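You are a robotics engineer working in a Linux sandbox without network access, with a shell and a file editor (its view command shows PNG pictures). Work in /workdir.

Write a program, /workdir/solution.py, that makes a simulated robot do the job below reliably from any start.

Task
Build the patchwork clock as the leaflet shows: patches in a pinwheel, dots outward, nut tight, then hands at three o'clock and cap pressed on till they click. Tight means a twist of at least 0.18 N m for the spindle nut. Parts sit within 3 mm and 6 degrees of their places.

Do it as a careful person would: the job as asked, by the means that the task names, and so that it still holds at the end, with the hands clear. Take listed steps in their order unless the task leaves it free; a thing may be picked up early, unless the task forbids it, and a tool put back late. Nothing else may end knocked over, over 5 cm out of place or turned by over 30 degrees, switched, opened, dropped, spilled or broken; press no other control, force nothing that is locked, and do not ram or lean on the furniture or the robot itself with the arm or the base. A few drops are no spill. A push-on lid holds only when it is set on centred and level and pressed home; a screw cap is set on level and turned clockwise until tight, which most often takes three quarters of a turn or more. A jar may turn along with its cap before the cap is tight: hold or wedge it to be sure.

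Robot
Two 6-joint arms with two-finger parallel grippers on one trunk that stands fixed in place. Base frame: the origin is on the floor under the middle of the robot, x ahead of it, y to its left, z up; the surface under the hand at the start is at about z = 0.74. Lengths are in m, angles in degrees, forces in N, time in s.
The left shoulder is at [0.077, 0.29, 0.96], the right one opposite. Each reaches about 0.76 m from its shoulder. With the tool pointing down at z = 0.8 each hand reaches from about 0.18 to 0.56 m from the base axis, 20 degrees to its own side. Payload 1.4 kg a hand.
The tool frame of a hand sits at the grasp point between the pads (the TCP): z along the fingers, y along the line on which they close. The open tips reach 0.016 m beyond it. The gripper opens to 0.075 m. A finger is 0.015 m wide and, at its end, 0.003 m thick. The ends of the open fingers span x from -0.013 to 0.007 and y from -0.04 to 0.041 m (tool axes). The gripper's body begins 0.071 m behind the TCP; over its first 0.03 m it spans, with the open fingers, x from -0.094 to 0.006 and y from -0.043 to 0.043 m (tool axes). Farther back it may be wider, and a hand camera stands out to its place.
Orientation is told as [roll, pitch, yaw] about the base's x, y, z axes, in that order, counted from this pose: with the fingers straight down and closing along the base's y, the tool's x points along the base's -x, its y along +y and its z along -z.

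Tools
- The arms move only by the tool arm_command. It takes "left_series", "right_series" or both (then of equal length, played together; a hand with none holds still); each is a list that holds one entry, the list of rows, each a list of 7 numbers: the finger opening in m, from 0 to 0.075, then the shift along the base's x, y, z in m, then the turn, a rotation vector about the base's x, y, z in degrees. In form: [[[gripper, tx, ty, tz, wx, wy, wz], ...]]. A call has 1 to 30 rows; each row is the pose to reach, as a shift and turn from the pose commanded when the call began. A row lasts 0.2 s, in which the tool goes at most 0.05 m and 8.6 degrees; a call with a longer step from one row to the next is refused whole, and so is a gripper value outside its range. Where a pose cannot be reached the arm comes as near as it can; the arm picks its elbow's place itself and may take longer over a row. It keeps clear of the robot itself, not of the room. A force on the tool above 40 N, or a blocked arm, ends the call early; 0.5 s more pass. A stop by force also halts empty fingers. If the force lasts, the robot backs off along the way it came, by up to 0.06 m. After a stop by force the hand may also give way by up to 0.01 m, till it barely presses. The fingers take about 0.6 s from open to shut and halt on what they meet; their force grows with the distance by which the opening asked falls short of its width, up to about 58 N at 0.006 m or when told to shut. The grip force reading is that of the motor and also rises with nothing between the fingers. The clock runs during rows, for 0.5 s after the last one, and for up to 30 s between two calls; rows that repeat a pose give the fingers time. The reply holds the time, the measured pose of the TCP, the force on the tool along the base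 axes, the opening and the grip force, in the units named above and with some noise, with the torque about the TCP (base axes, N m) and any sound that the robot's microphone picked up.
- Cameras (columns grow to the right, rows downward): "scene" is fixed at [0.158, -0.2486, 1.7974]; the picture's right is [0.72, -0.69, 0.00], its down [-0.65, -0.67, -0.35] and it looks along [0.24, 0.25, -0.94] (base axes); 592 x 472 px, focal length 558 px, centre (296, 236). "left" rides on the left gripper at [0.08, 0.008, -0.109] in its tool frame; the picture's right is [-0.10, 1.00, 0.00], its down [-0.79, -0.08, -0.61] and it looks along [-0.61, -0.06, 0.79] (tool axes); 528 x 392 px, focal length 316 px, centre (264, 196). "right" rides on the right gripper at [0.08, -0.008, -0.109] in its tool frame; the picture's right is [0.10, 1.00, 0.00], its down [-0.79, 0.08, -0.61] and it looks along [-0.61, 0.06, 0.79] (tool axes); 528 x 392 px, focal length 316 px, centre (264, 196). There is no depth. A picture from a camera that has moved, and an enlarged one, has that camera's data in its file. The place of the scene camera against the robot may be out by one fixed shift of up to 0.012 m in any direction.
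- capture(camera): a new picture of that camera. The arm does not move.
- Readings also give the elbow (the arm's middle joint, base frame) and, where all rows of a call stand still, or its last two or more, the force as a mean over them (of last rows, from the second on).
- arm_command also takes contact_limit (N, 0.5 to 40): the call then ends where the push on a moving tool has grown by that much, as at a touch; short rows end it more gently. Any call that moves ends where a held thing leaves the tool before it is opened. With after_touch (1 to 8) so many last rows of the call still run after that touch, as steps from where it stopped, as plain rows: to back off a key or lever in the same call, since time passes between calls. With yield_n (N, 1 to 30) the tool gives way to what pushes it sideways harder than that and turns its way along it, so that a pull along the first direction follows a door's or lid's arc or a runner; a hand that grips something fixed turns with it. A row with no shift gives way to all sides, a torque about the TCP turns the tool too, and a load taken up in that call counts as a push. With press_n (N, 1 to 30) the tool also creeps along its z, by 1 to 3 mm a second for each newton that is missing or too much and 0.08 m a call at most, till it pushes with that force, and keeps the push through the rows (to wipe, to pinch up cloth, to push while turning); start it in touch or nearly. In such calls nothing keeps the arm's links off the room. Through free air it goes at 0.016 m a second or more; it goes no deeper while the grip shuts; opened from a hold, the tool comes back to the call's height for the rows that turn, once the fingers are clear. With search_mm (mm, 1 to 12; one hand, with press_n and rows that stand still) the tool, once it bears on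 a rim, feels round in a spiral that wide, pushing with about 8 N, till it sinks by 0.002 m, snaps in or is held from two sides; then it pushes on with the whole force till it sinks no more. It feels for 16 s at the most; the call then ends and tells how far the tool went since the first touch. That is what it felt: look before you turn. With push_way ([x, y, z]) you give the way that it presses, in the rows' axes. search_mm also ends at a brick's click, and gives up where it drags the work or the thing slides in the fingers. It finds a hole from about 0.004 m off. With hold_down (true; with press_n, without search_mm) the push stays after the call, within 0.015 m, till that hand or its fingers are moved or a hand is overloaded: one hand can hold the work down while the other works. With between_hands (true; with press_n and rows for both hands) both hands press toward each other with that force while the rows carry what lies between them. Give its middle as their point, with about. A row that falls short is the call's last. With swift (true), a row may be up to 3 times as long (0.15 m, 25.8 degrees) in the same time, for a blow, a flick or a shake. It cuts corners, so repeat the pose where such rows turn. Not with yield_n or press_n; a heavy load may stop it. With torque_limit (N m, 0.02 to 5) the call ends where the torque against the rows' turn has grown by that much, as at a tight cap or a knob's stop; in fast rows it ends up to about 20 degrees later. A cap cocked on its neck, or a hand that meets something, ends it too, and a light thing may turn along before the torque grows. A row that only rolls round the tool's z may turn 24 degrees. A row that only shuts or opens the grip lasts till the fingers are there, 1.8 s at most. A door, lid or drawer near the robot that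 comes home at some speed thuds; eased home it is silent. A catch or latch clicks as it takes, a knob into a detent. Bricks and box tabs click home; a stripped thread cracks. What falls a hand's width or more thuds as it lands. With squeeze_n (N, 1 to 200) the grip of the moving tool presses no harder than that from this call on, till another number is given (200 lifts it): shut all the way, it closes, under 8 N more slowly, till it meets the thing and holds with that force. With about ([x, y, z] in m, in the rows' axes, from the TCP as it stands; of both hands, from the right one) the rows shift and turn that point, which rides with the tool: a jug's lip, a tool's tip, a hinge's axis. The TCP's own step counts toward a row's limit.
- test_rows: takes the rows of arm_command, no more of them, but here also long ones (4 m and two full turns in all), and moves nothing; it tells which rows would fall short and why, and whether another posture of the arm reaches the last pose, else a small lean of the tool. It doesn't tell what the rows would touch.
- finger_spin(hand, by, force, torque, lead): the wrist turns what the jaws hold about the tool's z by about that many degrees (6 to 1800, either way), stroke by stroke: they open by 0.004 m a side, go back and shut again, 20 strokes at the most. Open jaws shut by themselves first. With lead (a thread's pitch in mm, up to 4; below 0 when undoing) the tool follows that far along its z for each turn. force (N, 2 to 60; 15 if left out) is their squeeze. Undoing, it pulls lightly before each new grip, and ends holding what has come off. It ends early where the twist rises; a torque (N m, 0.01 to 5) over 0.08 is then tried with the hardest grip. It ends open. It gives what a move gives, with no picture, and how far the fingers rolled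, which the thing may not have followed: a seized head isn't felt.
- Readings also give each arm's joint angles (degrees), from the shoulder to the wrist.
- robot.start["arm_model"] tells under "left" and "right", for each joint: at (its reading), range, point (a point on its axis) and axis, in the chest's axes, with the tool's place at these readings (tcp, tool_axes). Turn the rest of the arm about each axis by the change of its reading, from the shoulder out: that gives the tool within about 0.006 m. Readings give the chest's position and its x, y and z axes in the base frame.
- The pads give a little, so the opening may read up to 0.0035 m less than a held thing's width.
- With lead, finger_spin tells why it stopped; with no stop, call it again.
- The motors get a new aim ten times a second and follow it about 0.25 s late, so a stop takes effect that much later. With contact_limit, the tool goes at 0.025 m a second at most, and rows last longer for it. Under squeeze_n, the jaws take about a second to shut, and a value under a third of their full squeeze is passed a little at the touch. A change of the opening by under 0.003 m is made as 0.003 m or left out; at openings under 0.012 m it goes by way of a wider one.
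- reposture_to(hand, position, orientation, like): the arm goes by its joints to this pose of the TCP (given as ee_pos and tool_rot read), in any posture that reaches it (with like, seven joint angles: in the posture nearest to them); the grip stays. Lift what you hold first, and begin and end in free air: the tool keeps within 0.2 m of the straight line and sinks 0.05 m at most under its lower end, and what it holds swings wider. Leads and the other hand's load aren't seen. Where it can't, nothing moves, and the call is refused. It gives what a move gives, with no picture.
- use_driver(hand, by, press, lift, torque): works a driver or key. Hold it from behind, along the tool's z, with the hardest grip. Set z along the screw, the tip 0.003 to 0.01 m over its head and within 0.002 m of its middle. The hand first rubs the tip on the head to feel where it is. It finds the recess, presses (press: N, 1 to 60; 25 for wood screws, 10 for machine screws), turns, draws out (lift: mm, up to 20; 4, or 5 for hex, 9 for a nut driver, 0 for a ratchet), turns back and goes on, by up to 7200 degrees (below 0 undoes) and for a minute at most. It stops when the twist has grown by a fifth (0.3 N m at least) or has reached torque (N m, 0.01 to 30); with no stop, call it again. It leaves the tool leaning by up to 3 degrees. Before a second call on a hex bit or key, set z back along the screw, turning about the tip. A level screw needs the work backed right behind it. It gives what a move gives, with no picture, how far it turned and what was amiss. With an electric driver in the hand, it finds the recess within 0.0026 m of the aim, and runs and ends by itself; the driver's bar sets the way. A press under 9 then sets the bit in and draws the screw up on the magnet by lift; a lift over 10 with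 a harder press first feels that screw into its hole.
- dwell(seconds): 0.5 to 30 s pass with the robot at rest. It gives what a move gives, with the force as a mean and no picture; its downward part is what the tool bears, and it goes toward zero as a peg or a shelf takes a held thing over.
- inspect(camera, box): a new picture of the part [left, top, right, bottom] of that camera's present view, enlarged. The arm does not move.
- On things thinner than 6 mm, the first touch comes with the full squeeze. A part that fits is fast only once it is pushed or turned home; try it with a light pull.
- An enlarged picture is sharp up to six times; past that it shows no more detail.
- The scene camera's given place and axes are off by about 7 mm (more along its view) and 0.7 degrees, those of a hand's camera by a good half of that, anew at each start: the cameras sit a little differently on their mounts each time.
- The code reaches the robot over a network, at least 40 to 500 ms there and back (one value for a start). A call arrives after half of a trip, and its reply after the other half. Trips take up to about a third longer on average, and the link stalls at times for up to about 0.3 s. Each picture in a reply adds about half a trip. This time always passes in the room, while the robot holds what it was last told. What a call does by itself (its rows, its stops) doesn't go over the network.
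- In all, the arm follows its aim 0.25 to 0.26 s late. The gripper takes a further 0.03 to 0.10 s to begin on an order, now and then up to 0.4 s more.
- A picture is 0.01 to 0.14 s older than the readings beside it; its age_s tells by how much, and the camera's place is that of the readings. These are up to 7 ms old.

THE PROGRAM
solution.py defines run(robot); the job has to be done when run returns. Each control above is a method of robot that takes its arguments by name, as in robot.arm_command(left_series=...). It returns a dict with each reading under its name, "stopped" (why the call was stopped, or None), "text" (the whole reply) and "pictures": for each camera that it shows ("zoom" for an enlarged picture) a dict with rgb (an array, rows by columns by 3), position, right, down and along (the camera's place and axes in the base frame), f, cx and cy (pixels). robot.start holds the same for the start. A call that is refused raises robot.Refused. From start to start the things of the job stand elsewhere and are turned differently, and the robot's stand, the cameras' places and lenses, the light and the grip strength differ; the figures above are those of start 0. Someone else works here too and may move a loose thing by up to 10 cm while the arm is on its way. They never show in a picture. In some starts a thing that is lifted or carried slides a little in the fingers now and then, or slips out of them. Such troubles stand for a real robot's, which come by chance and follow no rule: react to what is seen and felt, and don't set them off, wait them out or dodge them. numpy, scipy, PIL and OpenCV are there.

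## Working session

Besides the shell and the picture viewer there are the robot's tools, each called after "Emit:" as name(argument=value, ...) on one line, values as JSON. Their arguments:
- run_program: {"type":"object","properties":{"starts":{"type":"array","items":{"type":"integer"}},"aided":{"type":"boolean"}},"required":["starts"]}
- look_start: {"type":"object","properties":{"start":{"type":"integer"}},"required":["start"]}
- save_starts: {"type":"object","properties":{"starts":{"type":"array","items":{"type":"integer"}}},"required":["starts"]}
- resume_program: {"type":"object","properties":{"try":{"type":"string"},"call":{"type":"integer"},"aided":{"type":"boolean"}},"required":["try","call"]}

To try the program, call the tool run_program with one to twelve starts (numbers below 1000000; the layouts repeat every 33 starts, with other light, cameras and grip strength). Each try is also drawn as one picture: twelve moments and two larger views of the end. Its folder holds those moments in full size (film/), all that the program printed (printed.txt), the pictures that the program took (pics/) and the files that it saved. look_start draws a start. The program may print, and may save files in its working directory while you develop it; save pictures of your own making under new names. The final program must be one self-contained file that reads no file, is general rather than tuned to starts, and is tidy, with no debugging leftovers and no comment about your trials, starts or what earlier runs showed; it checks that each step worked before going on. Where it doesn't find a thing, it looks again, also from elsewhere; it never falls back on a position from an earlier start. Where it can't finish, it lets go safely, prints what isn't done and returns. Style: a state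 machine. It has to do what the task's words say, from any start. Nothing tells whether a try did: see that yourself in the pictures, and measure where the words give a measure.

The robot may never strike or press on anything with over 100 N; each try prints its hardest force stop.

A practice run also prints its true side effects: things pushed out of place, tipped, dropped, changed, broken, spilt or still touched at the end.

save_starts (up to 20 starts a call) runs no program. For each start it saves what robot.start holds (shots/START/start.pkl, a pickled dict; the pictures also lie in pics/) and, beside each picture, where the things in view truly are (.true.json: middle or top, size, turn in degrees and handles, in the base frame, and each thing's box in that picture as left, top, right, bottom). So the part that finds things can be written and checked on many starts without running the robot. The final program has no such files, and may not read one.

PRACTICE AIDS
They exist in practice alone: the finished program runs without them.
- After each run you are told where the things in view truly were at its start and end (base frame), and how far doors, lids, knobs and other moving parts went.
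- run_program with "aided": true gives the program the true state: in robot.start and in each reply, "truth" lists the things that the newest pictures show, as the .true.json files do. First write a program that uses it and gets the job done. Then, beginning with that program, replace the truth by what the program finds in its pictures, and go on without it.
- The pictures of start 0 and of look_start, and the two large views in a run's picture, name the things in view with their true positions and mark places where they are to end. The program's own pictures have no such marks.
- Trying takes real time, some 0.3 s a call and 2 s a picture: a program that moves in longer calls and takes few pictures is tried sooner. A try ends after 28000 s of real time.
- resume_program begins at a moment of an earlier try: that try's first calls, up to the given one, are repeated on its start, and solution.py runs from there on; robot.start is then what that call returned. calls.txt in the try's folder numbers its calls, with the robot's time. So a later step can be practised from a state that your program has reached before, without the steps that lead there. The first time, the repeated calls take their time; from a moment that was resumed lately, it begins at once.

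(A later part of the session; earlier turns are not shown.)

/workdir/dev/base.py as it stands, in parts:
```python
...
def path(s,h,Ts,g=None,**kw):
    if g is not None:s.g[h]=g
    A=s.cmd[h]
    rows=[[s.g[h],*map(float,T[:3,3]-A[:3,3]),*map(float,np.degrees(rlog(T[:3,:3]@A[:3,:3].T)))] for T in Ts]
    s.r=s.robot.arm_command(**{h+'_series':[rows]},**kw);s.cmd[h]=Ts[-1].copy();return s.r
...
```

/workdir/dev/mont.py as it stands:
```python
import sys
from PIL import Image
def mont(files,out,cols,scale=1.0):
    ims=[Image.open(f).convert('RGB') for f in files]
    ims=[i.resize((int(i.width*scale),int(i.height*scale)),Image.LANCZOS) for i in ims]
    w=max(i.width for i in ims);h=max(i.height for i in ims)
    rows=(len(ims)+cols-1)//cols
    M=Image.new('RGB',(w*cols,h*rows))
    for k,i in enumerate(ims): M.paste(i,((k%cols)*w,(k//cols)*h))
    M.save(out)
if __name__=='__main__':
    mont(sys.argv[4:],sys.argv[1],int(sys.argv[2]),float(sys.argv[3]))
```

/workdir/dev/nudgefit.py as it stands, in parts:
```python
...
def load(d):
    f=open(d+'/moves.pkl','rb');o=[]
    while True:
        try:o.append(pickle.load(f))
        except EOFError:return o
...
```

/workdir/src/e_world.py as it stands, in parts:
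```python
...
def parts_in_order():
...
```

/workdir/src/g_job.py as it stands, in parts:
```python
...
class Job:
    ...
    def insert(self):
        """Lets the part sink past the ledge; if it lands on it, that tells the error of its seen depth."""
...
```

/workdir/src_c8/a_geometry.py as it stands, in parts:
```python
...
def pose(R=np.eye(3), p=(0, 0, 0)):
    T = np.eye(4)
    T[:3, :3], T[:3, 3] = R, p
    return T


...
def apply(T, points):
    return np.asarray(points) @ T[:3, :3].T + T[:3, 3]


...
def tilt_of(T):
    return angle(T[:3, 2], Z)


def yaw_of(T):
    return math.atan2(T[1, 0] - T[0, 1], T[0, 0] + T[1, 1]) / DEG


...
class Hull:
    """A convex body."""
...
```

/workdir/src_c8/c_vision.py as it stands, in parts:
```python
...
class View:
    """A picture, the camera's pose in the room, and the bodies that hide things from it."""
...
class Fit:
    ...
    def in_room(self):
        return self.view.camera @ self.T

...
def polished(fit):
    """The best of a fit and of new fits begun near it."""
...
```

```bash
cd /workdir && cat src/c_vision.py
```

```text
from b_shapes import *  #DEV


# ---------------------------------------------------------------- seeing

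# Range of hue, weights of log red, green and blue that give the strength, and its least value.
COLOURS = {
    "red": ((-25, 10), (1, -1, 0), 0.45),
    "glossy red": ((-25, 30), (1, -1, 0), 0.3),
    "brown": ((8, 31), (2, -2, 0), 0.5),
    "brass": ((22, 60), (0.4, 0.4, -0.8), 0.5),
    "yellow": ((38, 64), (0, 1, -1), 0.5),
    "green": ((95, 157), (-1, 1, 0), 0.25),
    "teal": ((158, 200), (-1, 1, 0), 0.35),
    "blue": ((205, 245), (-1, 0, 1), 0.45),
}
BLACKEST_OTHER = 0.62
MOST_TINT = 1.0


def sample(image, pixels):
    pixels = pixels.astype(np.float32)
    return cv2.remap(image, pixels[..., 0], pixels[..., 1], cv2.INTER_LINEAR, borderMode=cv2.BORDER_REPLICATE)


class View:
    """A picture, the camera's pose in the room, and the bodies that hide things from it."""

    def __init__(self, picture, camera, gripper):
        self.rgb = np.ascontiguousarray(picture["rgb"], np.uint8)
        self.image = cv2.GaussianBlur(self.rgb.astype(np.float32), (0, 0), 0.8)
        self.f, self.centre = picture["f"], np.array([picture["cx"], picture["cy"]]) - 0.5
        self.size = np.array(self.rgb.shape[1::-1])
        self.camera, self.gripper, self.blockers = camera, gripper, gripper
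        self._strengths = {}

    def behind(self, hulls):
        """The same view, allowing for more bodies of the room that hide things."""
        view, into_camera = copy.copy(self), inv(self.camera)
        view.blockers = self.gripper + [hull.moved(into_camera) for hull in hulls]
        return view

    def project(self, points):
        return self.f * points[..., :2] / np.maximum(points[..., 2:], 1.0) + self.centre

    def rays(self, pixels):
        flat = (np.asarray(pixels, float) - self.centre) / self.f
        return unit(np.concatenate([flat, np.ones_like(flat[..., :1])], -1))

    def on_level(self, pixels, z):
        """Where the pixels' rays meet the level z of the room."""
        rays, eye = self.rays(pixels) @ self.camera[:3, :3].T, self.camera[:3, 3]
        return eye + rays * (z - eye[2]) / np.minimum(rays[..., 2:], -1e-3)

    def contains(self, pixels, margin=4):
        return ((pixels > margin) & (pixels < self.size - 1 - margin)).all(-1)

    def strength(self, colour):
        """How strongly each pixel shows a colour, and the least that a thing of that colour shows."""
        if colour not in self._strengths:
            if colour in COLOURS:
                (low, high), weights, least = COLOURS[colour]
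                hue = cv2.cvtColor(self.image, cv2.COLOR_RGB2HSV)[..., 0]
                gate = np.clip(((high - low) / 2 + 3 - np.abs(wrap(hue - (low + high) / 2))) / 3, 0, 1)
                value = gate * cv2.transform(cv2.log(self.image + 10), np.array([weights], np.float32))
            elif colour == "black":
                red, green, blue = cv2.split(cv2.log((self.image + 10) / 265))
                lightest = np.maximum(red, green)
                tint = np.maximum(lightest, blue) - np.minimum(np.minimum(red, green), blue)
                value, least = -lightest * np.clip((MOST_TINT - tint) / 0.4, 0.2, 1), BLACKEST_OTHER
            else:
                value, least = cv2.log((self.image[..., 0] + 10) / 265), -1.6
            self._strengths[colour] = value, least
        return self._strengths[colour]

    def paint(self, canvas, corners, value, origin=(0, 0), scale=1.0):
        pixels = np.clip((self.project(corners) - origin) * scale, -2e4, 2e4)
        cv2.fillConvexPoly(canvas, cv2.convexHull(np.rint(pixels * 8).astype(np.int32)), value, shift=3)

    def hidden(self):
        if "hidden" not in self._strengths:
            mask = np.zeros(self.rgb.shape[:2], np.uint8)
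            for hull in self.gripper:
                self.paint(mask, hull.corners, 1)
            self._strengths["hidden"] = cv2.dilate(mask, np.ones((int(self.f / 70) | 1,) * 2, np.uint8)) > 0
        return self._strengths["hidden"]

    def shows(self, points):
        """Whether each point of the room is in the picture and not behind the gripper."""
        pixels = self.project(apply(inv(self.camera), points))
        column, row = np.clip(pixels, 0, self.size - 1).astype(int).T
        return self.contains(pixels) & ~self.hidden()[row, column]

    def colour_at(self, colour, points):
        strength, least = self.strength(colour)
        return sample(strength, self.project(apply(inv(self.camera), points))[None])[0] > least

    def draw(self, shape, T, origin, scale, size):
        """A small picture of the labels that the shape would show."""
        canvas, eye = np.zeros((size, size), np.uint8), inv(T)[:3, 3]
        order = range(len(shape.pieces))
        for i in order if eye[2] > 0 else reversed(order):
            self.paint(canvas, apply(T, shape.pieces[i].corners), shape.labels[i], origin, scale)
        for corners, normal, label in shape.marks:
            if label == LIGHT and (eye - corners[0]) @ normal > 0:
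                self.paint(canvas, apply(T, corners), label, origin, scale)
        return canvas


class Edges:
    """The edges of a shape at a pose, each matched to the likeliest edge of the picture near it."""

    def __init__(self, view, shape, T, reach):
        points, tangent, out, kind, weight, glossy = shape.visible_edges(T)
        pixels = view.project(points)
        rays, distance = unit(points), norm(points, axis=1)
        keep = view.contains(pixels) & (first_hit(view.blockers, rays, 0.5) > distance)
        if shape.colour == "black":
            on_black = np.isfinite(first_hit([hull for hull in view.blockers if hull.black], rays, 0.5))
            kind = np.where(on_black, CREASE, kind)
        self.share_seen = weight[keep].sum() / max(weight.sum(), 1e-9)
        self.points, self.pixels, self.kind, self.weight = points[keep], pixels[keep], kind[keep], weight[keep]
        along = unit(view.project(self.points + 0.1 * tangent[keep]) - self.pixels)
        self.normal = along[:, ::-1] * (1, -1)
        outward = view.project(self.points + 0.1 * out[keep]) - self.pixels
        self.normal *= np.where((self.normal * outward).sum(1) < 0, -1, 1)[:, None]
        self.offset, self.quality, self.coloured = np.zeros((3, len(self.points)))
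        if len(self.points):
            self._match(view, shape.edge_colour, along, glossy[keep], reach)

    def _match(self, view, colour, along, glossy, reach):
        window = int(np.clip(reach / 2.5, 3, 8))
        steps = np.arange(-reach - window, reach + window + 1)
        line = self.pixels[:, None] + steps[:, None] * self.normal[:, None]
        profile = sum(sample(view.image, line + k * along[:, None]) for k in (-1.2, 0, 1.2)) / 3
        slope = norm(np.gradient(profile, axis=1), axis=2)
        middle = np.arange(window, len(steps) - window)

        def sides(values):
            total = np.cumsum(np.pad(values, ((0, 0), (1, 0))), axis=1)
            return ((total[:, middle] - total[:, middle - window]) / window,
                    (total[:, middle + window + 1] - total[:, middle + 1]) / window)

        strength, least = view.strength(colour)
        inner, outer = sides(sample(strength, line))
        light_in, light_out = sides(np.log(profile.min(2) + 10))
        peak, kind = slope[:, middle], self.kind[:, None]
        own = np.clip((inner - least) / 0.15 + 1, 0, 1)
        own_beyond, step = outer > least - 0.1, 4 * peak / (norm(profile[:, middle], axis=2) + 15)
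        contrast = np.select([kind == OUTLINE, kind == LIGHT_INSIDE, kind == DARK_INSIDE],
                             [own * (inner - outer), light_in - light_out, light_out - light_in],
                             own * own_beyond * step)
        sheen = glossy[:, None] * (1 - own) * np.clip((np.exp(light_in) - 90) / 30, 0, 1)
        contrast = np.maximum(contrast, sheen * (own_beyond | (kind == OUTLINE)) * np.minimum(step, 0.1))
        quality = np.tanh(contrast / 0.25) * np.clip((peak - 1.0) / 3, 0, 1)
        quality *= (peak >= slope[:, middle - 1]) & (peak > slope[:, middle + 1])
        best = (quality * np.sqrt(peak) * np.exp(-(steps[middle] / reach) ** 2)).argmax(1)
        rows, at = np.arange(len(best)), middle[best]
        before, here, after = (slope[rows, at + k] for k in (-1, 0, 1))
        self.offset = steps[at] + np.clip((after - before) / np.maximum(4 * here - 2 * (before + after), 1e-6), -1, 1)
        self.quality, self.coloured = quality[rows, best], own[rows, best]

    def jacobian(self, view, origin):
        """Pixels of offset for each millimetre and degree of a step of the pose."""
        depth = self.points[:, 2:]
        shift = np.c_[self.normal, -(self.normal * self.points[:, :2] / depth).sum(1)] * view.f / depth
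        return np.c_[shift, np.cross(self.points - origin, shift) * DEG]

    def score(self, tolerance, among=True):
        weight = among * self.weight * np.where(self.kind == CREASE, 0.4, 1)
        found = weight * np.minimum(self.quality / 0.25, 1) * np.exp(-(self.offset / tolerance) ** 2 / 2)
        pale = found @ ((self.kind <= CREASE) & (self.coloured < 0.3))
        sure = found.sum() - pale
        return (sure + min(0.8 * pale, 2 * sure)) / (weight.sum() + 2)


class Fit:
    """The pose of a shape in a camera's frame, refined on the edges of the picture."""

    def __init__(self, view, shape, T, slack, spread=(30, 30)):
        """Searches up to slack millimetres from T; spread is how far it is likely to be shifted and turned."""
        self.view, self.shape, self.start = view, shape, T
        scale = view.f / max(T[2, 3], 30)
        stiffness = np.diag(np.repeat(spread, 3) ** -2.0)
        if shape.bladed and shape.edge_on(T):
            stiffness[3:, 3:] += 10 * np.outer(T[:3, 2], T[:3, 2])
        reach, self.noise = min(slack * scale, 45), 0.35 + shape.roughness * scale
        last = max(3, int(3 * self.noise))
        reaches = []
        while reach > last:
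            reaches.append(int(reach))
            reach *= 0.7
        for reach in reaches + [last] * 3:
            edges = Edges(view, shape, T, reach)
            J, pull, step = edges.jacobian(view, T[:3, 3]), step_between(T, self.start), np.zeros(6)
            for width in np.geomspace(reach * 0.6, max(reach / 6, self.noise), 4):
                weight = edges.weight * edges.quality / (1 + ((edges.offset - J @ step) / width / 1.5) ** 2) ** 2
                weighted = J.T * weight / (2 * width) ** 2
                self.information = weighted @ J
                step = np.linalg.solve(self.information + stiffness, weighted @ edges.offset + stiffness @ pull)
            T = stepped(T, step / max(1, norm(step[3:]) / 10))
        self.T, self.edges = T, Edges(view, shape, T, last)
        self.score, self.share_seen = self.edges.score(1.5 * self.noise), self.edges.share_seen
        if shape.bladed and shape.edge_on(T):
            # Only the two ends of its hub tell a hand that is seen edge-on from any dark line.
            ends = np.abs(self.edges.normal @ unit(T[:2, 2])) < 0.3
            self.score *= min(self.edges.score(2.5 * self.noise, ends) + 0.15, 1)

    @property
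    def in_room(self):
        return self.view.camera @ self.T

    @cached_property
    def on_body(self):
        return self.shape.pieces[-1].moved(self.T).distance(self.edges.points) < 1

    @property
    def body_score(self):
        """The score without the blade of a hand, which any dark line can feign."""
        return self.edges.score(1.5 * self.noise, self.on_body)

    @property
    def shows_blade(self):
        return (~self.on_body).sum() > 12 and self.edges.score(1.5 * self.noise, ~self.on_body) > 0.45

    @property
    def standout(self):
        """By how much the body shows its colour more strongly than most of what lies round it."""
        corners = self.view.project(apply(self.T, self.shape.pieces[-1].corners))
        spokes = cv2.convexHull(corners.astype(np.float32))[:, 0] - corners.mean(0)
        strength, _ = self.view.strength(self.shape.colour)
        rings = sample(strength, corners.mean(0) + np.multiply.outer((0.3, 0.55, 0.8, 1.25, 1.45), spokes))
        return np.percentile(np.median(rings[:3]) - rings[3:].min(0), 30)


def spots(view, colour, level, smallest, largest):
    """The places, at a level of the room, of the sharply bounded spots of a colour and a size in mm2."""
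    strength, least = view.strength(colour)
    sharpness = cv2.morphologyEx(strength, cv2.MORPH_GRADIENT, np.ones((3, 3), np.uint8)) * ~view.hidden()
    found = []
    for threshold in least + np.arange(0, 1.5 if colour == "black" else 0.75, 0.12):
        mask = ((strength > threshold) & ~view.hidden()).astype(np.uint8)
        for contour in cv2.findContours(mask, cv2.RETR_LIST, cv2.CHAIN_APPROX_NONE)[0]:
            area, rim = -cv2.contourArea(contour, True), contour[:, 0]
            if area > 12:
                place = view.on_level(rim.mean(0), level)
                if smallest < area * (apply(inv(view.camera), place)[2] / view.f) ** 2 < largest:
                    found.append((np.percentile(sharpness[rim[:, 1], rim[:, 0]], [20, 50]).mean(), place))
    kept = []
    for clearness, place in sorted(found, key=lambda entry: -entry[0]):
        if clearness > 0.12 and all(norm(place - other) > 18 for other in kept):
            kept.append(place)
    return kept


def edge_field(strength, seen, faint):
    """A field whose sum over a region tells how well sharp edges enclose it."""
    slope_y, slope_x = np.gradient(cv2.GaussianBlur(strength, (0, 0), 1))
    steepness = np.hypot(slope_x, slope_y)
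    gain = seen * steepness / (steepness ** 2 + faint ** 2)
    return -np.gradient(slope_x * gain, axis=1) - np.gradient(slope_y * gain, axis=0)


def guesses(view, shape, place, rotations):
    """For each rotation, the pose near a place of the room whose outline fits best; the likeliest first."""
    size, centre = 48, shape.middle
    place = apply(inv(view.camera), place)
    scale = size * place[2] / (view.f * 1.15 * shape.span)
    origin = view.project(place) - size / 2 / scale
    crop = np.c_[np.eye(2) * 3 * scale, 1 + 3 * (size / 2 - origin * scale)]
    strength, least = view.strength(shape.colour)
    strength = cv2.warpAffine(strength, crop, (6 * size, 6 * size), borderMode=cv2.BORDER_REPLICATE)
    seen = cv2.warpAffine((~view.hidden()).astype(np.uint8), crop, (6 * size, 6 * size))
    field = edge_field(strength, seen * (cv2.dilate(strength, np.ones((7, 7))) > least), 0.04)
    field = cv2.GaussianBlur(cv2.resize(field, (2 * size, 2 * size), interpolation=cv2.INTER_AREA), (0, 0), 0.6)
    found = []
    for R in rotations:
        R = view.camera[:3, :3].T @ R
        T = pose(R, place - R @ centre)
        drawn = (view.draw(shape, T, origin - 1 / (3 * scale), 3 * scale, 3 * size) == BODY).astype(np.float32)
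        drawn = cv2.resize(drawn, (size, size), interpolation=cv2.INTER_AREA)
        _, match, _, at = cv2.minMaxLoc(cv2.matchTemplate(field, drawn, cv2.TM_CCORR))
        shift = np.r_[(np.array(at) - size / 2) / scale * place[2] / view.f, 0]
        found.append((match / (np.hypot(*np.gradient(drawn)).sum() + 1) ** 0.6, shifted(T, shift)))
    return [T for _, T in sorted(found, key=lambda entry: -entry[0])]


def followed(view, shape, T, slack, spread=(6, 3)):
    """A fit near a pose in the room; the search is widened up to the slack if a narrow one fails."""
    T = inv(view.camera) @ T
    fit = Fit(view, shape, T, min(slack, 5), spread)
    if slack > 5:
        for shift in at_height(circle(0.7 * slack, 8), 0):
            if fit.score < 0.55:
                fit = max(fit, Fit(view, shape, shifted(T, shift), 5, spread), key=by_score)
    return fit


def better(fit, other):
    """The other fit if it is clearly better, and not just for taking more of its edges to be hidden."""
    return other if other.score * min(other.share_seen / max(fit.share_seen, 0.01), 1) > fit.score + 0.03 else fit


def polished(fit):
    """The best of a fit and of new fits begun near it."""
    upward, tilts = fit.T[:3, 2], [(3, np.r_[0, 0, 0, 7 * axis]) for axis in (X, -X, Y, -Y)]
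    shifts = [(4, np.r_[shift * upward, 0, 0, 0]) for shift in (6, -6)]
    for slack, step in [(6, np.zeros(6)), *shifts, *tilts, (1.5, np.zeros(6))]:
        if fit.score < 0.85:
            fit = better(fit, Fit(fit.view, fit.shape, stepped(fit.T, step), slack))
    if fit.shape.outline_symmetry < 360:
        poses = [fit.T @ pose(rz(yaw)) for yaw in range(0, 360, fit.shape.outline_symmetry)]
        agreement = np.array([print_agreement(fit.view, fit.shape, T) for T in poses])
        if agreement.max() > max(agreement[0], 0) + 0.25:
            note("  print turned", agreement)  #DEV
            return Fit(fit.view, fit.shape, poses[agreement.argmax()], 3)
    return fit


def right_way_up(fit):
    """The better of a hand's fit and that of the hand on its other face, which looks much the same."""
    return better(fit, Fit(fit.view, fit.shape, fit.T @ pose(rx(180), 2 * Z), 4))


def print_agreement(view, shape, T):
    """The correlation of the picture's lightness with a shape's light print at a pose."""
    points = apply(T, shape.face)
    pixels = view.project(points)
    seen = view.contains(pixels) & (first_hit(view.blockers, unit(points), 1) > norm(points, axis=1))
    if seen.sum() < 20 or unit(points.mean(0)) @ T[:3, 2] > -0.15:
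        return 0.0
    colours = sample(view.image, pixels[None])[0][seen]
    covariance = np.cov(2 * colours.min(1) - colours.max(1), shape.printed[seen])
    return covariance[0, 1] / math.sqrt((covariance[0, 0] + 50) * (covariance[1, 1] + 0.005))


def fused(T, fits):
    """The pose near T of a carrier, from fits of things that ride on it, each with its play in the carrier's axes."""
    information, pull, axes = np.diag([0.01] * 3 + [0.2] * 3), np.zeros(6), np.kron(np.eye(2), T[:3, :3])
    for fit, play in fits:
        lever = np.eye(6)
        lever[:3, 3:] = np.cross(np.eye(3), fit.start[:3, 3] - T[:3, 3]).T * DEG
        depth = np.r_[unit(fit.T[:3, 3]), 0, 0, 0] * norm(play[:3])
        doubt = axes * play ** 2 @ axes.T + np.outer(depth, depth)
        weight = lever.T @ np.linalg.solve(np.eye(6) + fit.information @ doubt, fit.information)
        information, pull = information + weight @ lever, pull + weight @ step_between(fit.start, fit.T)
    return stepped(T, np.linalg.solve(information, pull))


def by_score(fit):
    return fit.score


def dark_dots(view):
    """The pixels of small dark dots on a light ground."""
    grey = view.image[..., 0]
    ground = cv2.morphologyEx(grey, cv2.MORPH_CLOSE, np.ones((15, 15), np.uint8))
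    mask = ((grey < 0.72 * ground) & (ground > 110) & ~view.hidden()).astype(np.uint8)
    _, _, boxes, middles = cv2.connectedComponentsWithStats(mask)
    width, height, area = boxes[:, 2:].T
    return middles[(area > 2) & (area > 0.45 * width * height) & (np.maximum(width, height) < 16)]


def clock_guesses(view):
    """Poses of the clock, but for a number of quarter turns, that suit the dots in a view."""
    pixels = dark_dots(view)
    places = view.on_level(pixels, CLOCK_FLOOR + RIM_DOTS[0, 2])
    pixels, seen = pixels[on_bench(places)], places[on_bench(places), :2] @ (1, 1j)
    model, found = RIM_DOTS[:, :2] @ (1, 1j), {}
    for (a, b), (i, j) in itertools.product(itertools.permutations(seen, 2), [(0, 1), (1, 2), (0, 2), (1, 3)]):
        factor = (b - a) / (model[j] - model[i])
        if 0.85 < abs(factor) < 1.15:
            gaps = np.abs((a + (model - model[i]) * factor)[:, None] - seen)
            near = gaps.min(1) < 9
            if near.sum() >= 4:
                found[frozenset(gaps.argmin(1)[near])] = RIM_DOTS[near], pixels[gaps.argmin(1)[near]]
    for points, matched in sorted(found.values(), key=lambda entry: -len(entry[0]))[:4]:
        flat = (matched - view.centre) / view.f
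        _, vectors, shifts, _ = cv2.solvePnPGeneric(points, flat, np.eye(3), None, flags=cv2.SOLVEPNP_IPPE)
        for vector, shift in zip(vectors, shifts):
            T = view.camera @ pose(turn(vector.ravel() / DEG), shift.ravel())
            if tilt_of(T) < 14 and abs(T[2, 3] - CLOCK_FLOOR) < 50:
                yield T


def on_bench(points):
    """Whether points lie over the part of the table that is in front of the leaflet."""
    return (points[..., 0] > 160) & (points[..., 0] < 720) & (np.abs(points[..., 1]) < 580)
```

```bash
cd /workdir && dev/tr 041_start144 0 1830 "identify minute" 170 | awk '{gsub(/[\[\]]/,"");x=$10;y=$11; if((x-335)^2+(y+225)^2<45^2) print}' | awk '{printf "%s:%s %s/%s/%s=%s t%d | ", $1,substr($5,1,1),$6,$7,$8,$9,$13}'; ls runs/041_start144/dbg | grep scan | tr '\n' ' '
```

```text
147:F 0.69/0.18/1.00=0.28 t163 | 1174:F 0.49/0.22/0.97=0.00 t46 | 1174:T 0.42/0.26/1.00=0.27 t135 | 1175:F 0.39/0.31/1.00=0.39 t83 | 1175:T 0.39/0.31/1.00=0.34 t83 | 1188:T 0.41/0.26/1.00=0.26 t133 | 1196:F 0.38/0.22/1.00=0.38 t25 | 1196:T 0.42/0.44/1.00=-0.05 t94 | 1197:F 0.39/0.14/1.00=0.34 t17 | 1197:T 0.42/0.21/1.00=-0.05 t63 | 1206:F 0.40/0.15/1.00=0.00 t73 | 1206:T 0.40/0.15/1.00=-0.05 t73 | 1222:F 0.47/0.21/1.00=0.00 t18 | 1222:T 0.47/0.16/1.00=-0.05 t142 | 1240:F 0.70/0.27/1.00=0.00 t165 | 1240:T 0.70/0.27/1.00=-0.05 t165 | 1241:F 0.64/0.16/1.00=0.00 t147 | 1241:T 0.65/0.29/1.00=-0.05 t34 | 1271:F 0.73/0.27/0.98=0.47 t175 | 1271:T 0.73/0.27/0.98=0.42 t175 | 1273:F 0.36/0.19/1.00=0.36 t51 | 1273:T 0.44/0.13/1.00=-0.05 t100 | 1274:T 0.41/0.18/1.00=-0.05 t93 | 1284:F 0.66/0.18/1.00=0.38 t170 | 1284:T 0.66/0.18/1.00=0.33 t170 | 1310:F 0.64/0.00/0.46=0.00 t27 | 1343:F 0.50/0.22/0.58=0.00 t138 | 1343:T 0.50/0.22/0.58=-0.05 t138 | 1344:F 0.46/0.30/0.65=0.00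 t45 | 1344:T 0.44/0.16/0.64=-0.05 t24 | 1433:F 0.43/0.18/0.98=0.00 t55 | 1475:F 0.46/0.70/1.00=0.46 t179 | 1475:T 0.46/0.70/1.00=0.41 t179 | 1485:T 0.92/0.00/0.51=-0.05 t5 | 1515:F 0.46/0.27/1.00=0.00 t42 | 1615:F 0.71/0.28/1.00=0.00 t165 | 1615:T 0.71/0.28/1.00=-0.05 t165 | 1616:F 0.68/0.19/1.00=0.29 t154 | 1616:T 0.75/0.47/1.00=-0.05 t2 | 1646:F 0.68/0.22/1.00=0.42 t170 | 1646:T 0.68/0.22/1.00=0.37 t170 | 1679:F 0.51/0.47/0.63=0.00 t144 | 1679:T 0.51/0.47/0.63=-0.05 t144 | 1680:F 0.49/0.39/0.65=0.00 t151 | 1680:T 0.47/0.24/0.57=-0.05 t31 | 1740:F 0.90/0.75/0.59=0.00 t1 | 1740:T 0.90/0.75/0.59=-0.05 t1 | 1812:F 0.72/0.48/1.00=0.00 t4 | 1812:T 0.62/0.21/1.00=0.36 t10 | 1819:F 0.81/0.66/0.91=0.81 t0 | 1819:T 0.81/0.66/0.91=0.76 t0 | 0089_71_scan.jpg 0103_84_scan.jpg 0115_95_scan.jpg 0139_18_scan.jpg 0150_28_scan.jpg 0163_39_scan.jpg 1177_92_scan.jpg 1189_02_scan.jpg 1200_11_scan.jpg 1210_19_scan.jpg 1222_29_scan.jpg 1233_39_scan.jpg 1243_47_scan.jpg 1258_61_scan.jpg 1263_64_scan.jpg 1274_73_scan.jpg 1285_82_scan.jpg 1292_87_scan.jpg 1295_88_scan.jpg 1300_91_scan.jpg 1313_01_scan.jpg 1320_04_scan.jpg 1337_18_scan.jpg 1344_21_scan.jpg 1356_29_scan.jpg 1362_31_scan.jpg 1369_34_scan.jpg 1379_42_scan.jpg 1406_56_scan.jpg 1423_69_scan.jpg 1435_80_scan.jpg 1449_93_scan.jpg 1464_07_scan.jpg 1477_19_scan.jpg 1490_31_scan.jpg 1505_45_scan.jpg 1518_55_scan.jpg 1530_66_scan.jpg 1542_74_scan.jpg 1547_77_scan.jpg 1557_85_scan.jpg 1567_93_scan.jpg 1580_02_scan.jpg 1587_07_scan.jpg 1596_12_scan.jpg 1602_16_scan.jpg 1616_26_scan.jpg 1621_29_scan.jpg 1628_32_scan.jpg 1634_36_scan.jpg 1647_45_scan.jpg 1650_46_scan.jpg 1657_49_scan.jpg 1663_53_scan.jpg 1671_57_scan.jpg 1675_59_scan.jpg 1680_62_scan.jpg 1683_63_scan.jpg 1697_74_scan.jpg 1705_81_scan.jpg 1720_93_scan.jpg 1732_04_scan.jpg 1744_12_scan.jpg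 1753_19_scan.jpg 1760_24_scan.jpg 1766_28_scan.jpg 1776_34_scan.jpg 1786_43_scan.jpg 1799_52_scan.jpg 1805_56_scan.jpg 1813_60_scan.jpg 1819_64_scan.jpg 
```

```bash
cd /workdir/dev && python3 -c "
from mont import mont
import glob
F=[]
for c in (147,1240,1271,1284,1475,1616,1646,1812,1819):
    F+=sorted(glob.glob(f'/workdir/runs/041_start144/dbg/{c:04d}_*identify*'))[:1]
mont(F,'/workdir/dev/m1.png',3,1.0)"; ls; cat ../src/b_shapes.py | sed -n '/^def hand_shape/,/^def cap_shape/p'; sed -n '/^class Shape/,/^def /p' ../src/b_shapes.py
```

```text
__pycache__
aimoff.py
base.py
bias.py
boardviews.pkl
build.py
built.py
built_v1.py
cal.py
cal2.py
cal3.py
capv.py
cp.py
cp2.py
cpl.py
devsol.py
dm.py
dv.py
e1.py
e2.py
e3.py
ed.py
eo1.pkl
eo1.py
eo2.py
eo3.py
fits.pkl
g2.py
gl.py
gl1.py
hd1.pkl
hd1.py
hd2.py
hd3.py
hd4.py
hh.py
hy.py
k1.pkl
k1.py
k2.py
k3.pkl
k3.py
k4.py
m1.png
m2.png
m3.png
mont.py
mv.py
nudgefit.py
nudges.npy
nuts.py
nutt.py
nutx.py
off2.py
off3.py
off4.py
off5.py
p1.py
p2.py
p3.py
p4.py
p5.py
picof.py
plot.py
rng.py
s1.py
show.py
show2.py
spv.py
src_028
st.py
stub_full.py
stub_hands.py
stub_survey.py
t1.py
t10.py
t11.py
t12.py
t13.py
t2.py
t3.py
t4.py
t5.py
t6.py
t7.py
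t8.py
t9.py
tr
trace.txt
v1.py
v2.py
vis.py
def hand_shape(radius, hole, widest, width, tip):
    """The blade leaves the foot of the hub toward +x."""
    blade = [(radius - 2, 2.9), (radius - 2, -2.9), (widest, -width), (tip, 0), (widest, width)]
    return Shape("black", 1.0, bladed=True).block(np.array(blade), 0.16, 1.88, 0).ring(radius, 9).bore(hole, 9, 0.8)


def clock_shape():
    """The origin is at the spindle's foot, and x points to twelve o'clock."""
    shape = Shape("wood", 5.0).bulk(rectangle(12, 15, 94), -12, -6)
    shape.bulk(circle(5, 8), 0, 28.5).bulk(circle(3.2, 8), 28.5, SPINDLE_TOP)
    shape.solids = shape.pieces + [Hull.prism(rectangle(82, 82), -12, -0.6)]
    shape.block(rectangle(82.1, 82.1), -12, 4.5, 0.8, 0.3)
    for quarter in range(4):
        R = rz(90 * quarter)[:2, :2].T
        shape.solids.append(Hull.prism(rectangle(6, 82, 76) @ R, 0, 4.5))
        shape.mark(rectangle(15.25, 15.25, PITCH, PITCH) @ R, 0, DARK_INSIDE, 0.8)
        shape.mark(rectangle(15.25, 6.2, PITCH) @ R, 0, DARK_INSIDE, 0.8)
    shape.mark(rectangle(70, 70), 4.5, DARK_INSIDE, 0.3)
    for x, y, z in RIM_DOTS:
        shape.mark(circle(2.45, 10, x, y), z, DARK_INSIDE, 2)
    return shape


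def fingers_shape(opening):
    """The outlines of the fingers that their own camera sees, in the tool's frame."""
    shape = Shape("black", 0.8)
    lines = [((6.5, 2.66, 14), (6.5, 7.41, -12.55), Y, 1), ((6.5, 7.41, -12.55), (6.5, 16.77, -35), Y, 0.5),
             ((-7.38, 0, 14), (-37.73, 0, -30), -Y, 0.3), ((5.5, 0, 15.8), (5.5, 2.45, 15.8), X, 8)]
    for mirror, (a, b, out, weight) in itertools.product([(1, 1, 1), (1, -1, 1)], lines):
        shape.line((a + Y * opening / 2) * mirror, (b + Y * opening / 2) * mirror, out * mirror, X, 0,
                   DARK_INSIDE, weight)
    return shape


# Height along the tool's z, rear edge along its x and thickness, for sections through a finger.
FINGER_SECTIONS = [(15.8, -5, 2.7), (-12.5, -28, 7.8), (-30, -45, 15.5), (-42, -63, 23), (-48, -88, 36),
                   (-71, -90, 41)]
FINGER_FRONT = 6.5


def finger_hulls(side):
    rings = [[(x, side * y, z) for x in (rear, FINGER_FRONT) for y in (0, thick)]
             for z, rear, thick in FINGER_SECTIONS]
    return [Hull(a + b, black=True) for a, b in zip(rings, rings[1:])]


FINGERS = {side: finger_hulls(side) for side in (-1, 1)}
PALM = Hull.prism(rectangle(50, 48, -44), -90, -57, black=True)


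def gripper_hulls(opening, T=np.eye(4)):
    return [PALM.moved(T)] + [hull.moved(T @ pose(p=Y * side * opening / 2))
                              for side in (-1, 1) for hull in FINGERS[side]]
class Shape:
    """A rigid thing: convex pieces, marks on its faces and points along its edges."""

    def __init__(self, colour, spacing=2.0, roughness=0.05, bladed=False):
        self.colour = self.edge_colour = colour
        self.spacing, self.roughness, self.bladed = spacing, roughness, bladed
        self.pieces, self.labels, self.marks, self.drums = [], [], [], []
        self.edges = np.zeros((0, 16))
        self.solids = self.pieces
        self.outline_symmetry, self.face, self.printed = 360, None, None

    @cached_property
    def corners(self):
        return np.vstack([piece.corners for piece in self.pieces])

    @cached_property
    def middle(self):
        return (self.corners.min(0) + self.corners.max(0)) / 2

    @cached_property
    def span(self):
        return norm(np.ptp(self.corners, axis=0))

    @cached_property
    def skin(self):
        """Points spread over the surface."""
        points = []
        for piece in self.solids:
            low, high = piece.corners.reshape(2, -1, 3)
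            for ring in np.linspace(low, high, int(norm(high[0] - low[0]) / 7) + 2):
                for a, b in zip(ring, np.roll(ring, -1, 0)):
                    points += list(np.linspace(a, b, int(norm(b - a) / 4) + 2)[1:])
        return np.array(points)

    def hulls(self, T):
        return [piece.moved(T) for piece in self.solids]

    def _add(self, points, tangent, normal_a, normal_b, rounding, kind, weight):
        vectors = np.broadcast_arrays(points, tangent, normal_a, normal_b)
        numbers = np.tile([rounding, kind, weight, len(self.pieces) - 1], (len(points), 1))
        self.edges = np.vstack([self.edges, np.hstack([*vectors, numbers])])

    def line(self, a, b, *rest):
        count = max(1, int(norm(b - a) / self.spacing))
        share = (np.arange(count)[:, None] + 1) / (count + 1)
        self._add(a + (b - a) * share, unit(b - a), *rest)

    def bulk(self, outline, bottom, top, label=OTHER):
        self.pieces.append(Hull.prism(outline, bottom, top, self.colour == "black"))
        self.labels.append(label)
        return self

    def block(self, outline, bottom, top, rounding, foot_weight=1.0):
        """An upright convex prism with rounded edges; the outline runs anticlockwise."""
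        self.bulk(outline, bottom, top, BODY)
        corners = at_height(outline, 0)
        out = np.cross(unit(np.roll(corners, -1, 0) - corners), Z)
        before = np.roll(out, 1, 0)
        corners -= rounding * (out + before) / (1 + (out * before).sum(1))[:, None]
        low, high = Z * (bottom + rounding), Z * (top - rounding)
        for a, b, side, last in zip(corners, np.roll(corners, -1, 0), out, before):
            self.line(a + high, b + high, side, Z, rounding, OUTLINE, 1)
            self.line(a + low, b + low, side, -Z, rounding, OUTLINE, foot_weight)
            if top - bottom > 2 * self.spacing:
                self.line(a + low, a + high, side, last, rounding, OUTLINE, foot_weight)
        return self

    def rim(self, radius, z, slope_a, slope_b):
        """A circular edge between two faces whose normals rise by the two slopes."""
        out = at_height(circle(1, int(2 * math.pi * radius / self.spacing)), 0)
        a, b = (out * math.cos(s * DEG) + Z * math.sin(s * DEG) for s in (slope_a, slope_b))
        self._add(out * radius + Z * z, np.cross(Z, out), a, b, 0, OUTLINE, 1)
        return self

    def drum(self, radius, bottom, top, *rims):
        """An upright cylinder whose edges are given by rims."""
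        self.bulk(circle(radius), bottom, top, BODY)
        self.drums.append((radius, bottom + 0.7, top - 0.7, len(self.pieces) - 1))
        for rim in rims:
            self.rim(*rim)
        return self

    def ring(self, radius, top):
        """A cylinder with chamfered edges."""
        return self.drum(radius, 0, top, (radius - 0.7, 0, -45, -90), (radius, 0.7, 0, -45),
                         (radius, top - 0.7, 0, 45), (radius - 0.7, top, 45, 90))

    def bore(self, radius, top, weight):
        """A hole whose wall has the colour of the faces."""
        outline = circle(radius, 24)[::-1]
        return self.mark(outline, top, CREASE, weight).mark(outline, 0, CREASE, weight, -1)

    def mark(self, outline, z, kind, weight=1.0, facing=1):
        """A print or an opening on a level face; the outline runs anticlockwise."""
        corners = at_height(outline, z)
        for a, b in zip(corners, np.roll(corners, -1, 0)):
            self.line(a, b, np.cross(unit(b - a), Z), Z * facing, 0, kind, weight)
        self.marks.append((corners, Z * facing, LIGHT if kind == LIGHT_INSIDE else OTHER))
        return self

    def light_print(self, outline, z, outline_symmetry):
        """A print on the top face, which alone tells the shape from itself turned by an angle."""
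        across = [np.arange(2.5 - half, half - 2, 1.7) for half in self.corners.max(0)[:2]]
        self.outline_symmetry, self.face = outline_symmetry, at_height(np.array(list(itertools.product(*across))), z)
        self.printed = Hull.prism(outline, z - 1, z + 1).distance(self.face) < 0
        return self.mark(outline, z, LIGHT_INSIDE)

    def edge_on(self, T):
        """Whether a camera at the origin sees the shape's level faces as mere lines."""
        return abs(unit(T[:3, 3]) @ T[:3, 2]) < 0.2

    def visible_edges(self, T):
        """Points, tangents, outward directions, kinds, weights and glossiness, for a camera at the origin."""
        eye = inv(T)[:3, 3]
        point, tangent, a, b = (self.edges[:, i:i + 3] for i in range(0, 12, 3))
        rounding, kind, weight, owner = self.edges[:, 12:].T
        sight = unit(eye - point)
        front_a, front_b = (a * sight).sum(1), (b * sight).sum(1)
        solid = kind == OUTLINE
        crease = solid & (np.minimum(front_a, front_b) > 0.15)
        keep = np.where(solid, crease | (front_a * front_b < 0), front_b > 0.15)
        across = unit(np.cross(tangent, sight))
        across *= np.sign((across * (a + b)).sum(1))[:, None]
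        point = point + np.where(crease[:, None], unit(a + b), across) * rounding[:, None]
        glossy = (kind <= CREASE) & (front_b > 0) & (b[:, 2] != 0)
        rows = [np.c_[point, tangent, np.where((solid & ~crease)[:, None], across, a), np.where(crease, CREASE, kind),
                      np.where(crease, 0.4, 1) * weight, owner, glossy][keep]]
        flank_weight = 6 if self.bladed and self.edge_on(T) else 1
        for radius, bottom, top, piece in self.drums:
            if norm(eye[:2]) > 1.5 * radius:
                for side in (-1, 1):
                    out = rz(side * math.acos(radius / norm(eye[:2])) / DEG) @ unit(eye * (1, 1, 0))
                    rows.append([[*(out * radius + Z * z), *Z, *out, OUTLINE, flank_weight, piece, 0]
                                 for z in np.linspace(bottom, top, 7)[1:-1]])
        rows = np.vstack(rows)
        point = apply(T, rows[:, :3])
        keep = rows[:, 10] > 0
        if len(self.pieces) > 1:
            rays, distance = unit(point), norm(point, axis=1)
            for i, piece in enumerate(self.pieces):
                hit = np.where(rows[:, 11] == i, np.inf, piece.moved(T).entry(rays, 0.2))
                keep &= hit > distance
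                if self.labels[i] == BODY:
                    keep &= np.isinf(hit) | (rows[:, 9] != OUTLINE)
        rows, R = rows[keep], T[:3, :3]
        return point[keep], rows[:, 3:6] @ R.T, rows[:, 6:9] @ R.T, rows[:, 9], rows[:, 10], rows[:, 12]


def patch_shape(colour):
```

View /workdir/dev/m1.png

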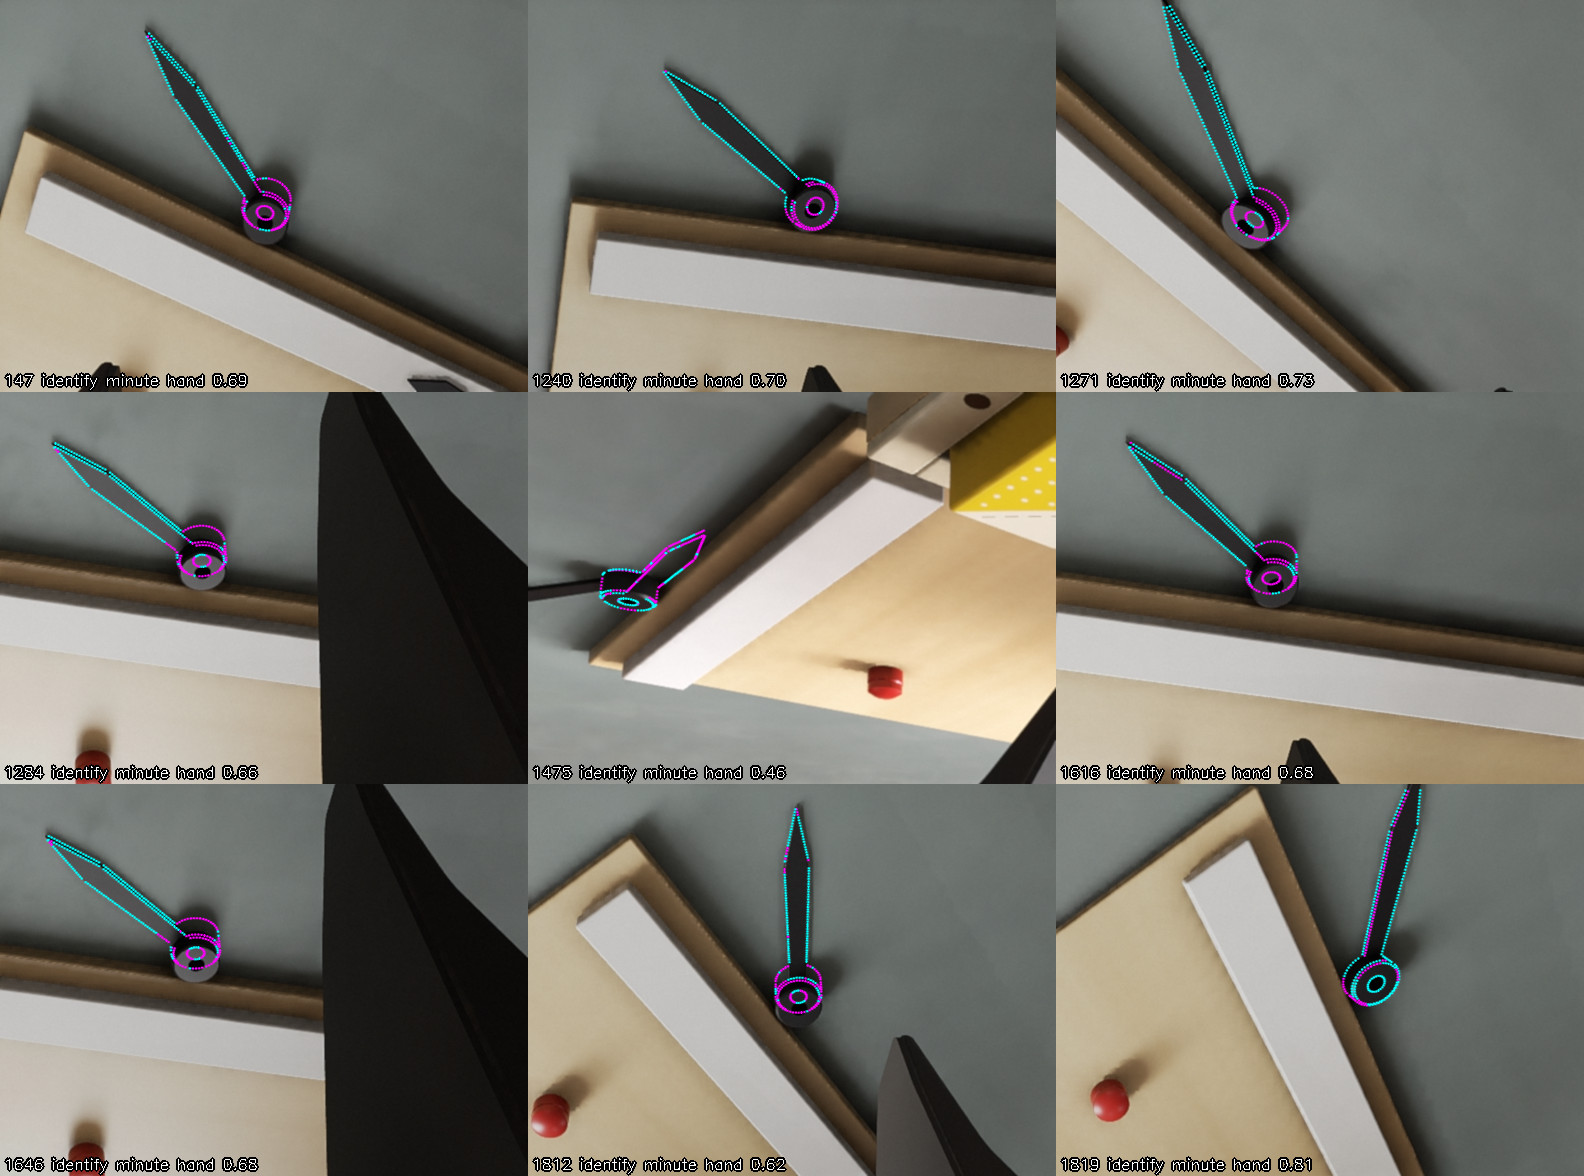

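```bash
cd /workdir/dev && cat k3.py | head -40; cat > k5.py <<'E'
import sys,glob,pickle
sys.path.insert(0,'/workdir/src')
from g_job import *
def hull(c,p,b):
    h=Hull.__new__(Hull);h.corners,h.planes,h.black=c,p,b;return h
def view(d):
    v=View(dict(rgb=d['rgb'],f=d['f'],cx=d['cx'],cy=d['cy']),d['camera'],[Hull(c,black=b) for c,p,b in d['gripper']]);v.blockers=[Hull(c,black=b) for c,p,b in d['blockers']];return v
if __name__=='__main__':
  P=parts_in_order()
  for c in (147,1240,1241,1271,1284,1615,1616,1646,1812):
    f=sorted(glob.glob(f'/workdir/runs/041_start144/keep/{c:04d}_identify-minute*'))[0];k=pickle.load(open(f,'rb'));v=view(k['view']);p=P[k['index']]
    a=Fit(v,p.shape,k['T'],1.5);b=Fit(v,p.shape,a.T@pose(rx(180),2*Z),4)
    T=a.in_room;L=inv(v.camera)@pose(rz(yaw_of(T) if 0 else math.atan2(T[1,0],T[0,0])/DEG),apply(T,Z)-Z)
    e=Fit(v,p.shape,L,3,(30,3))
    print(c,*[f'| {x.score:.2f} body {x.body_score:.2f} so {x.standout:.2f} tilt {tilt_of(x.in_room):.0f} z {x.in_room[2,3]:.0f}' for x in (a,b,e,polished(e))])
E
python3 k5.py
```

```text
from dv import *
from g_job import *
import json
from PIL import Image
out={}
for s in (0,1,2,7,24):
    d=f'/workdir/runs/016_start{s}';cks=sorted(glob.glob(d+'/ck/*.pkl'))
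    truth={}
    for f in glob.glob(f'/workdir/shots/{s}/pics/*.true.json'):
        j=json.load(open(f));j=j['things'] if isinstance(j,dict) else j
        for t in j: truth[tuple(t['centre'])]=t
    job,_=restore(cks[0],None);arms={a.name:a for a in job.arms};S=[];last=None
    for f in sorted(glob.glob(d+'/pics/*.json')):
        c,n=os.path.basename(f)[:-5].split('_')[:2];p=json.load(open(f))
        if n in arms: last=(n,p['position']);continue
        if not last or norm(np.subtract(last[1],p['position']))>.0005: continue
        n=last[0];a=arms[n];q=inverse(a.side,campose(p)@inv(a.mount))
        nx=[k for k in cks if int(os.path.basename(k)[:4])>=int(c)]
        if not nx: continue
        j,_=restore(nx[0],None);ae=[x for x in j.arms if x.name==n][0]
        p['rgb']=np.array(Image.open(f[:-5]+'.png').convert('RGB'));v=View(p,ae.tool_at(q)@ae.mount,gripper_hulls(75,inv(ae.mount)))
        for part in j.bench.parts:
            if part.kind in('strip','patch') and part.T is not None and v.shows(apply(part.T,part.shape.corners)).all():
                fit=polished(Fit(v,part.shape,inv(v.camera)@part.T,6));m=apply(fit.in_room,part.shape.middle)
                t=min(truth,key=lambda t:norm(np.array(t)*1000-m))
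                if fit.score>.82 and tilt_of(fit.in_room)<4 and norm(np.array(t)*1000-m)<28: S.append((n,q,apply(fit.T,part.shape.middle),np.array(t)*1000,m))
    t=[v for v in truth.values() if v['name'] in('clock board','clock_board')][0]
    out[s]=S,t;print(s,len(S),np.mean([e[4]-e[3] for e in S],0),np.std([e[4]-e[3] for e in S],0))
print(t)
pickle.dump(out,open('k3.pkl','wb'))
147 | 0.69 body 0.16 so 0.34 tilt 159 z 750 | 0.77 body 0.50 so -0.17 tilt 4 z 740 | 0.57 body 0.46 so -0.14 tilt 1 z 754 | 0.77 body 0.50 so -0.17 tilt 3 z 740
1240 | 0.70 body 0.27 so -0.13 tilt 165 z 749 | 0.55 body 0.43 so -0.11 tilt 2 z 753 | 0.74 body 0.46 so -0.18 tilt 2 z 740 | 0.74 body 0.46 so -0.18 tilt 2 z 740
1241 | 0.65 body 0.18 so 0.21 tilt 147 z 786 | 0.65 body 0.29 so -0.03 tilt 34 z 787 | 0.55 body 0.45 so -0.10 tilt 1 z 755 | 0.74 body 0.47 so -0.15 tilt 2 z 740
1271 | 0.73 body 0.27 so 0.50 tilt 176 z 741 | 0.81 body 0.50 so -0.41 tilt 3 z 739 | 0.81 body 0.52 so -0.45 tilt 1 z 739 | 0.81 body 0.52 so -0.45 tilt 1 z 739
1284 | 0.67 body 0.20 so 0.68 tilt 171 z 750 | 0.73 body 0.40 so -0.52 tilt 4 z 740 | 0.73 body 0.44 so -0.54 tilt 3 z 738 | 0.73 body 0.44 so -0.54 tilt 3 z 738
1615 | 0.70 body 0.27 so -0.13 tilt 165 z 750 | 0.74 body 0.44 so -0.15 tilt 2 z 740 | 0.74 body 0.44 so -0.15 tilt 2 z 740 | 0.74 body 0.44 so -0.15 tilt 2 z 740
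1616 | 0.68 body 0.20 so 0.42 tilt 156 z 751 | 0.75 body 0.47 so -0.15 tilt 3 z 740 | 0.55 body 0.43 so -0.10 tilt 1 z 754 | 0.75 body 0.47 so -0.15 tilt 3 z 740
1646 | 0.68 body 0.23 so 0.67 tilt 170 z 751 | 0.73 body 0.42 so -0.47 tilt 4 z 740 | 0.74 body 0.45 so -0.48 tilt 3 z 738 | 0.74 body 0.45 so -0.48 tilt 3 z 738
1812 | 0.72 body 0.48 so 0.08 tilt 5 z 736 | 0.65 body 0.23 so 0.42 tilt 176 z 733 | 0.72 body 0.54 so 0.07 tilt 2 z 733 | 0.72 body 0.54 so 0.07 tilt 2 z 733
```

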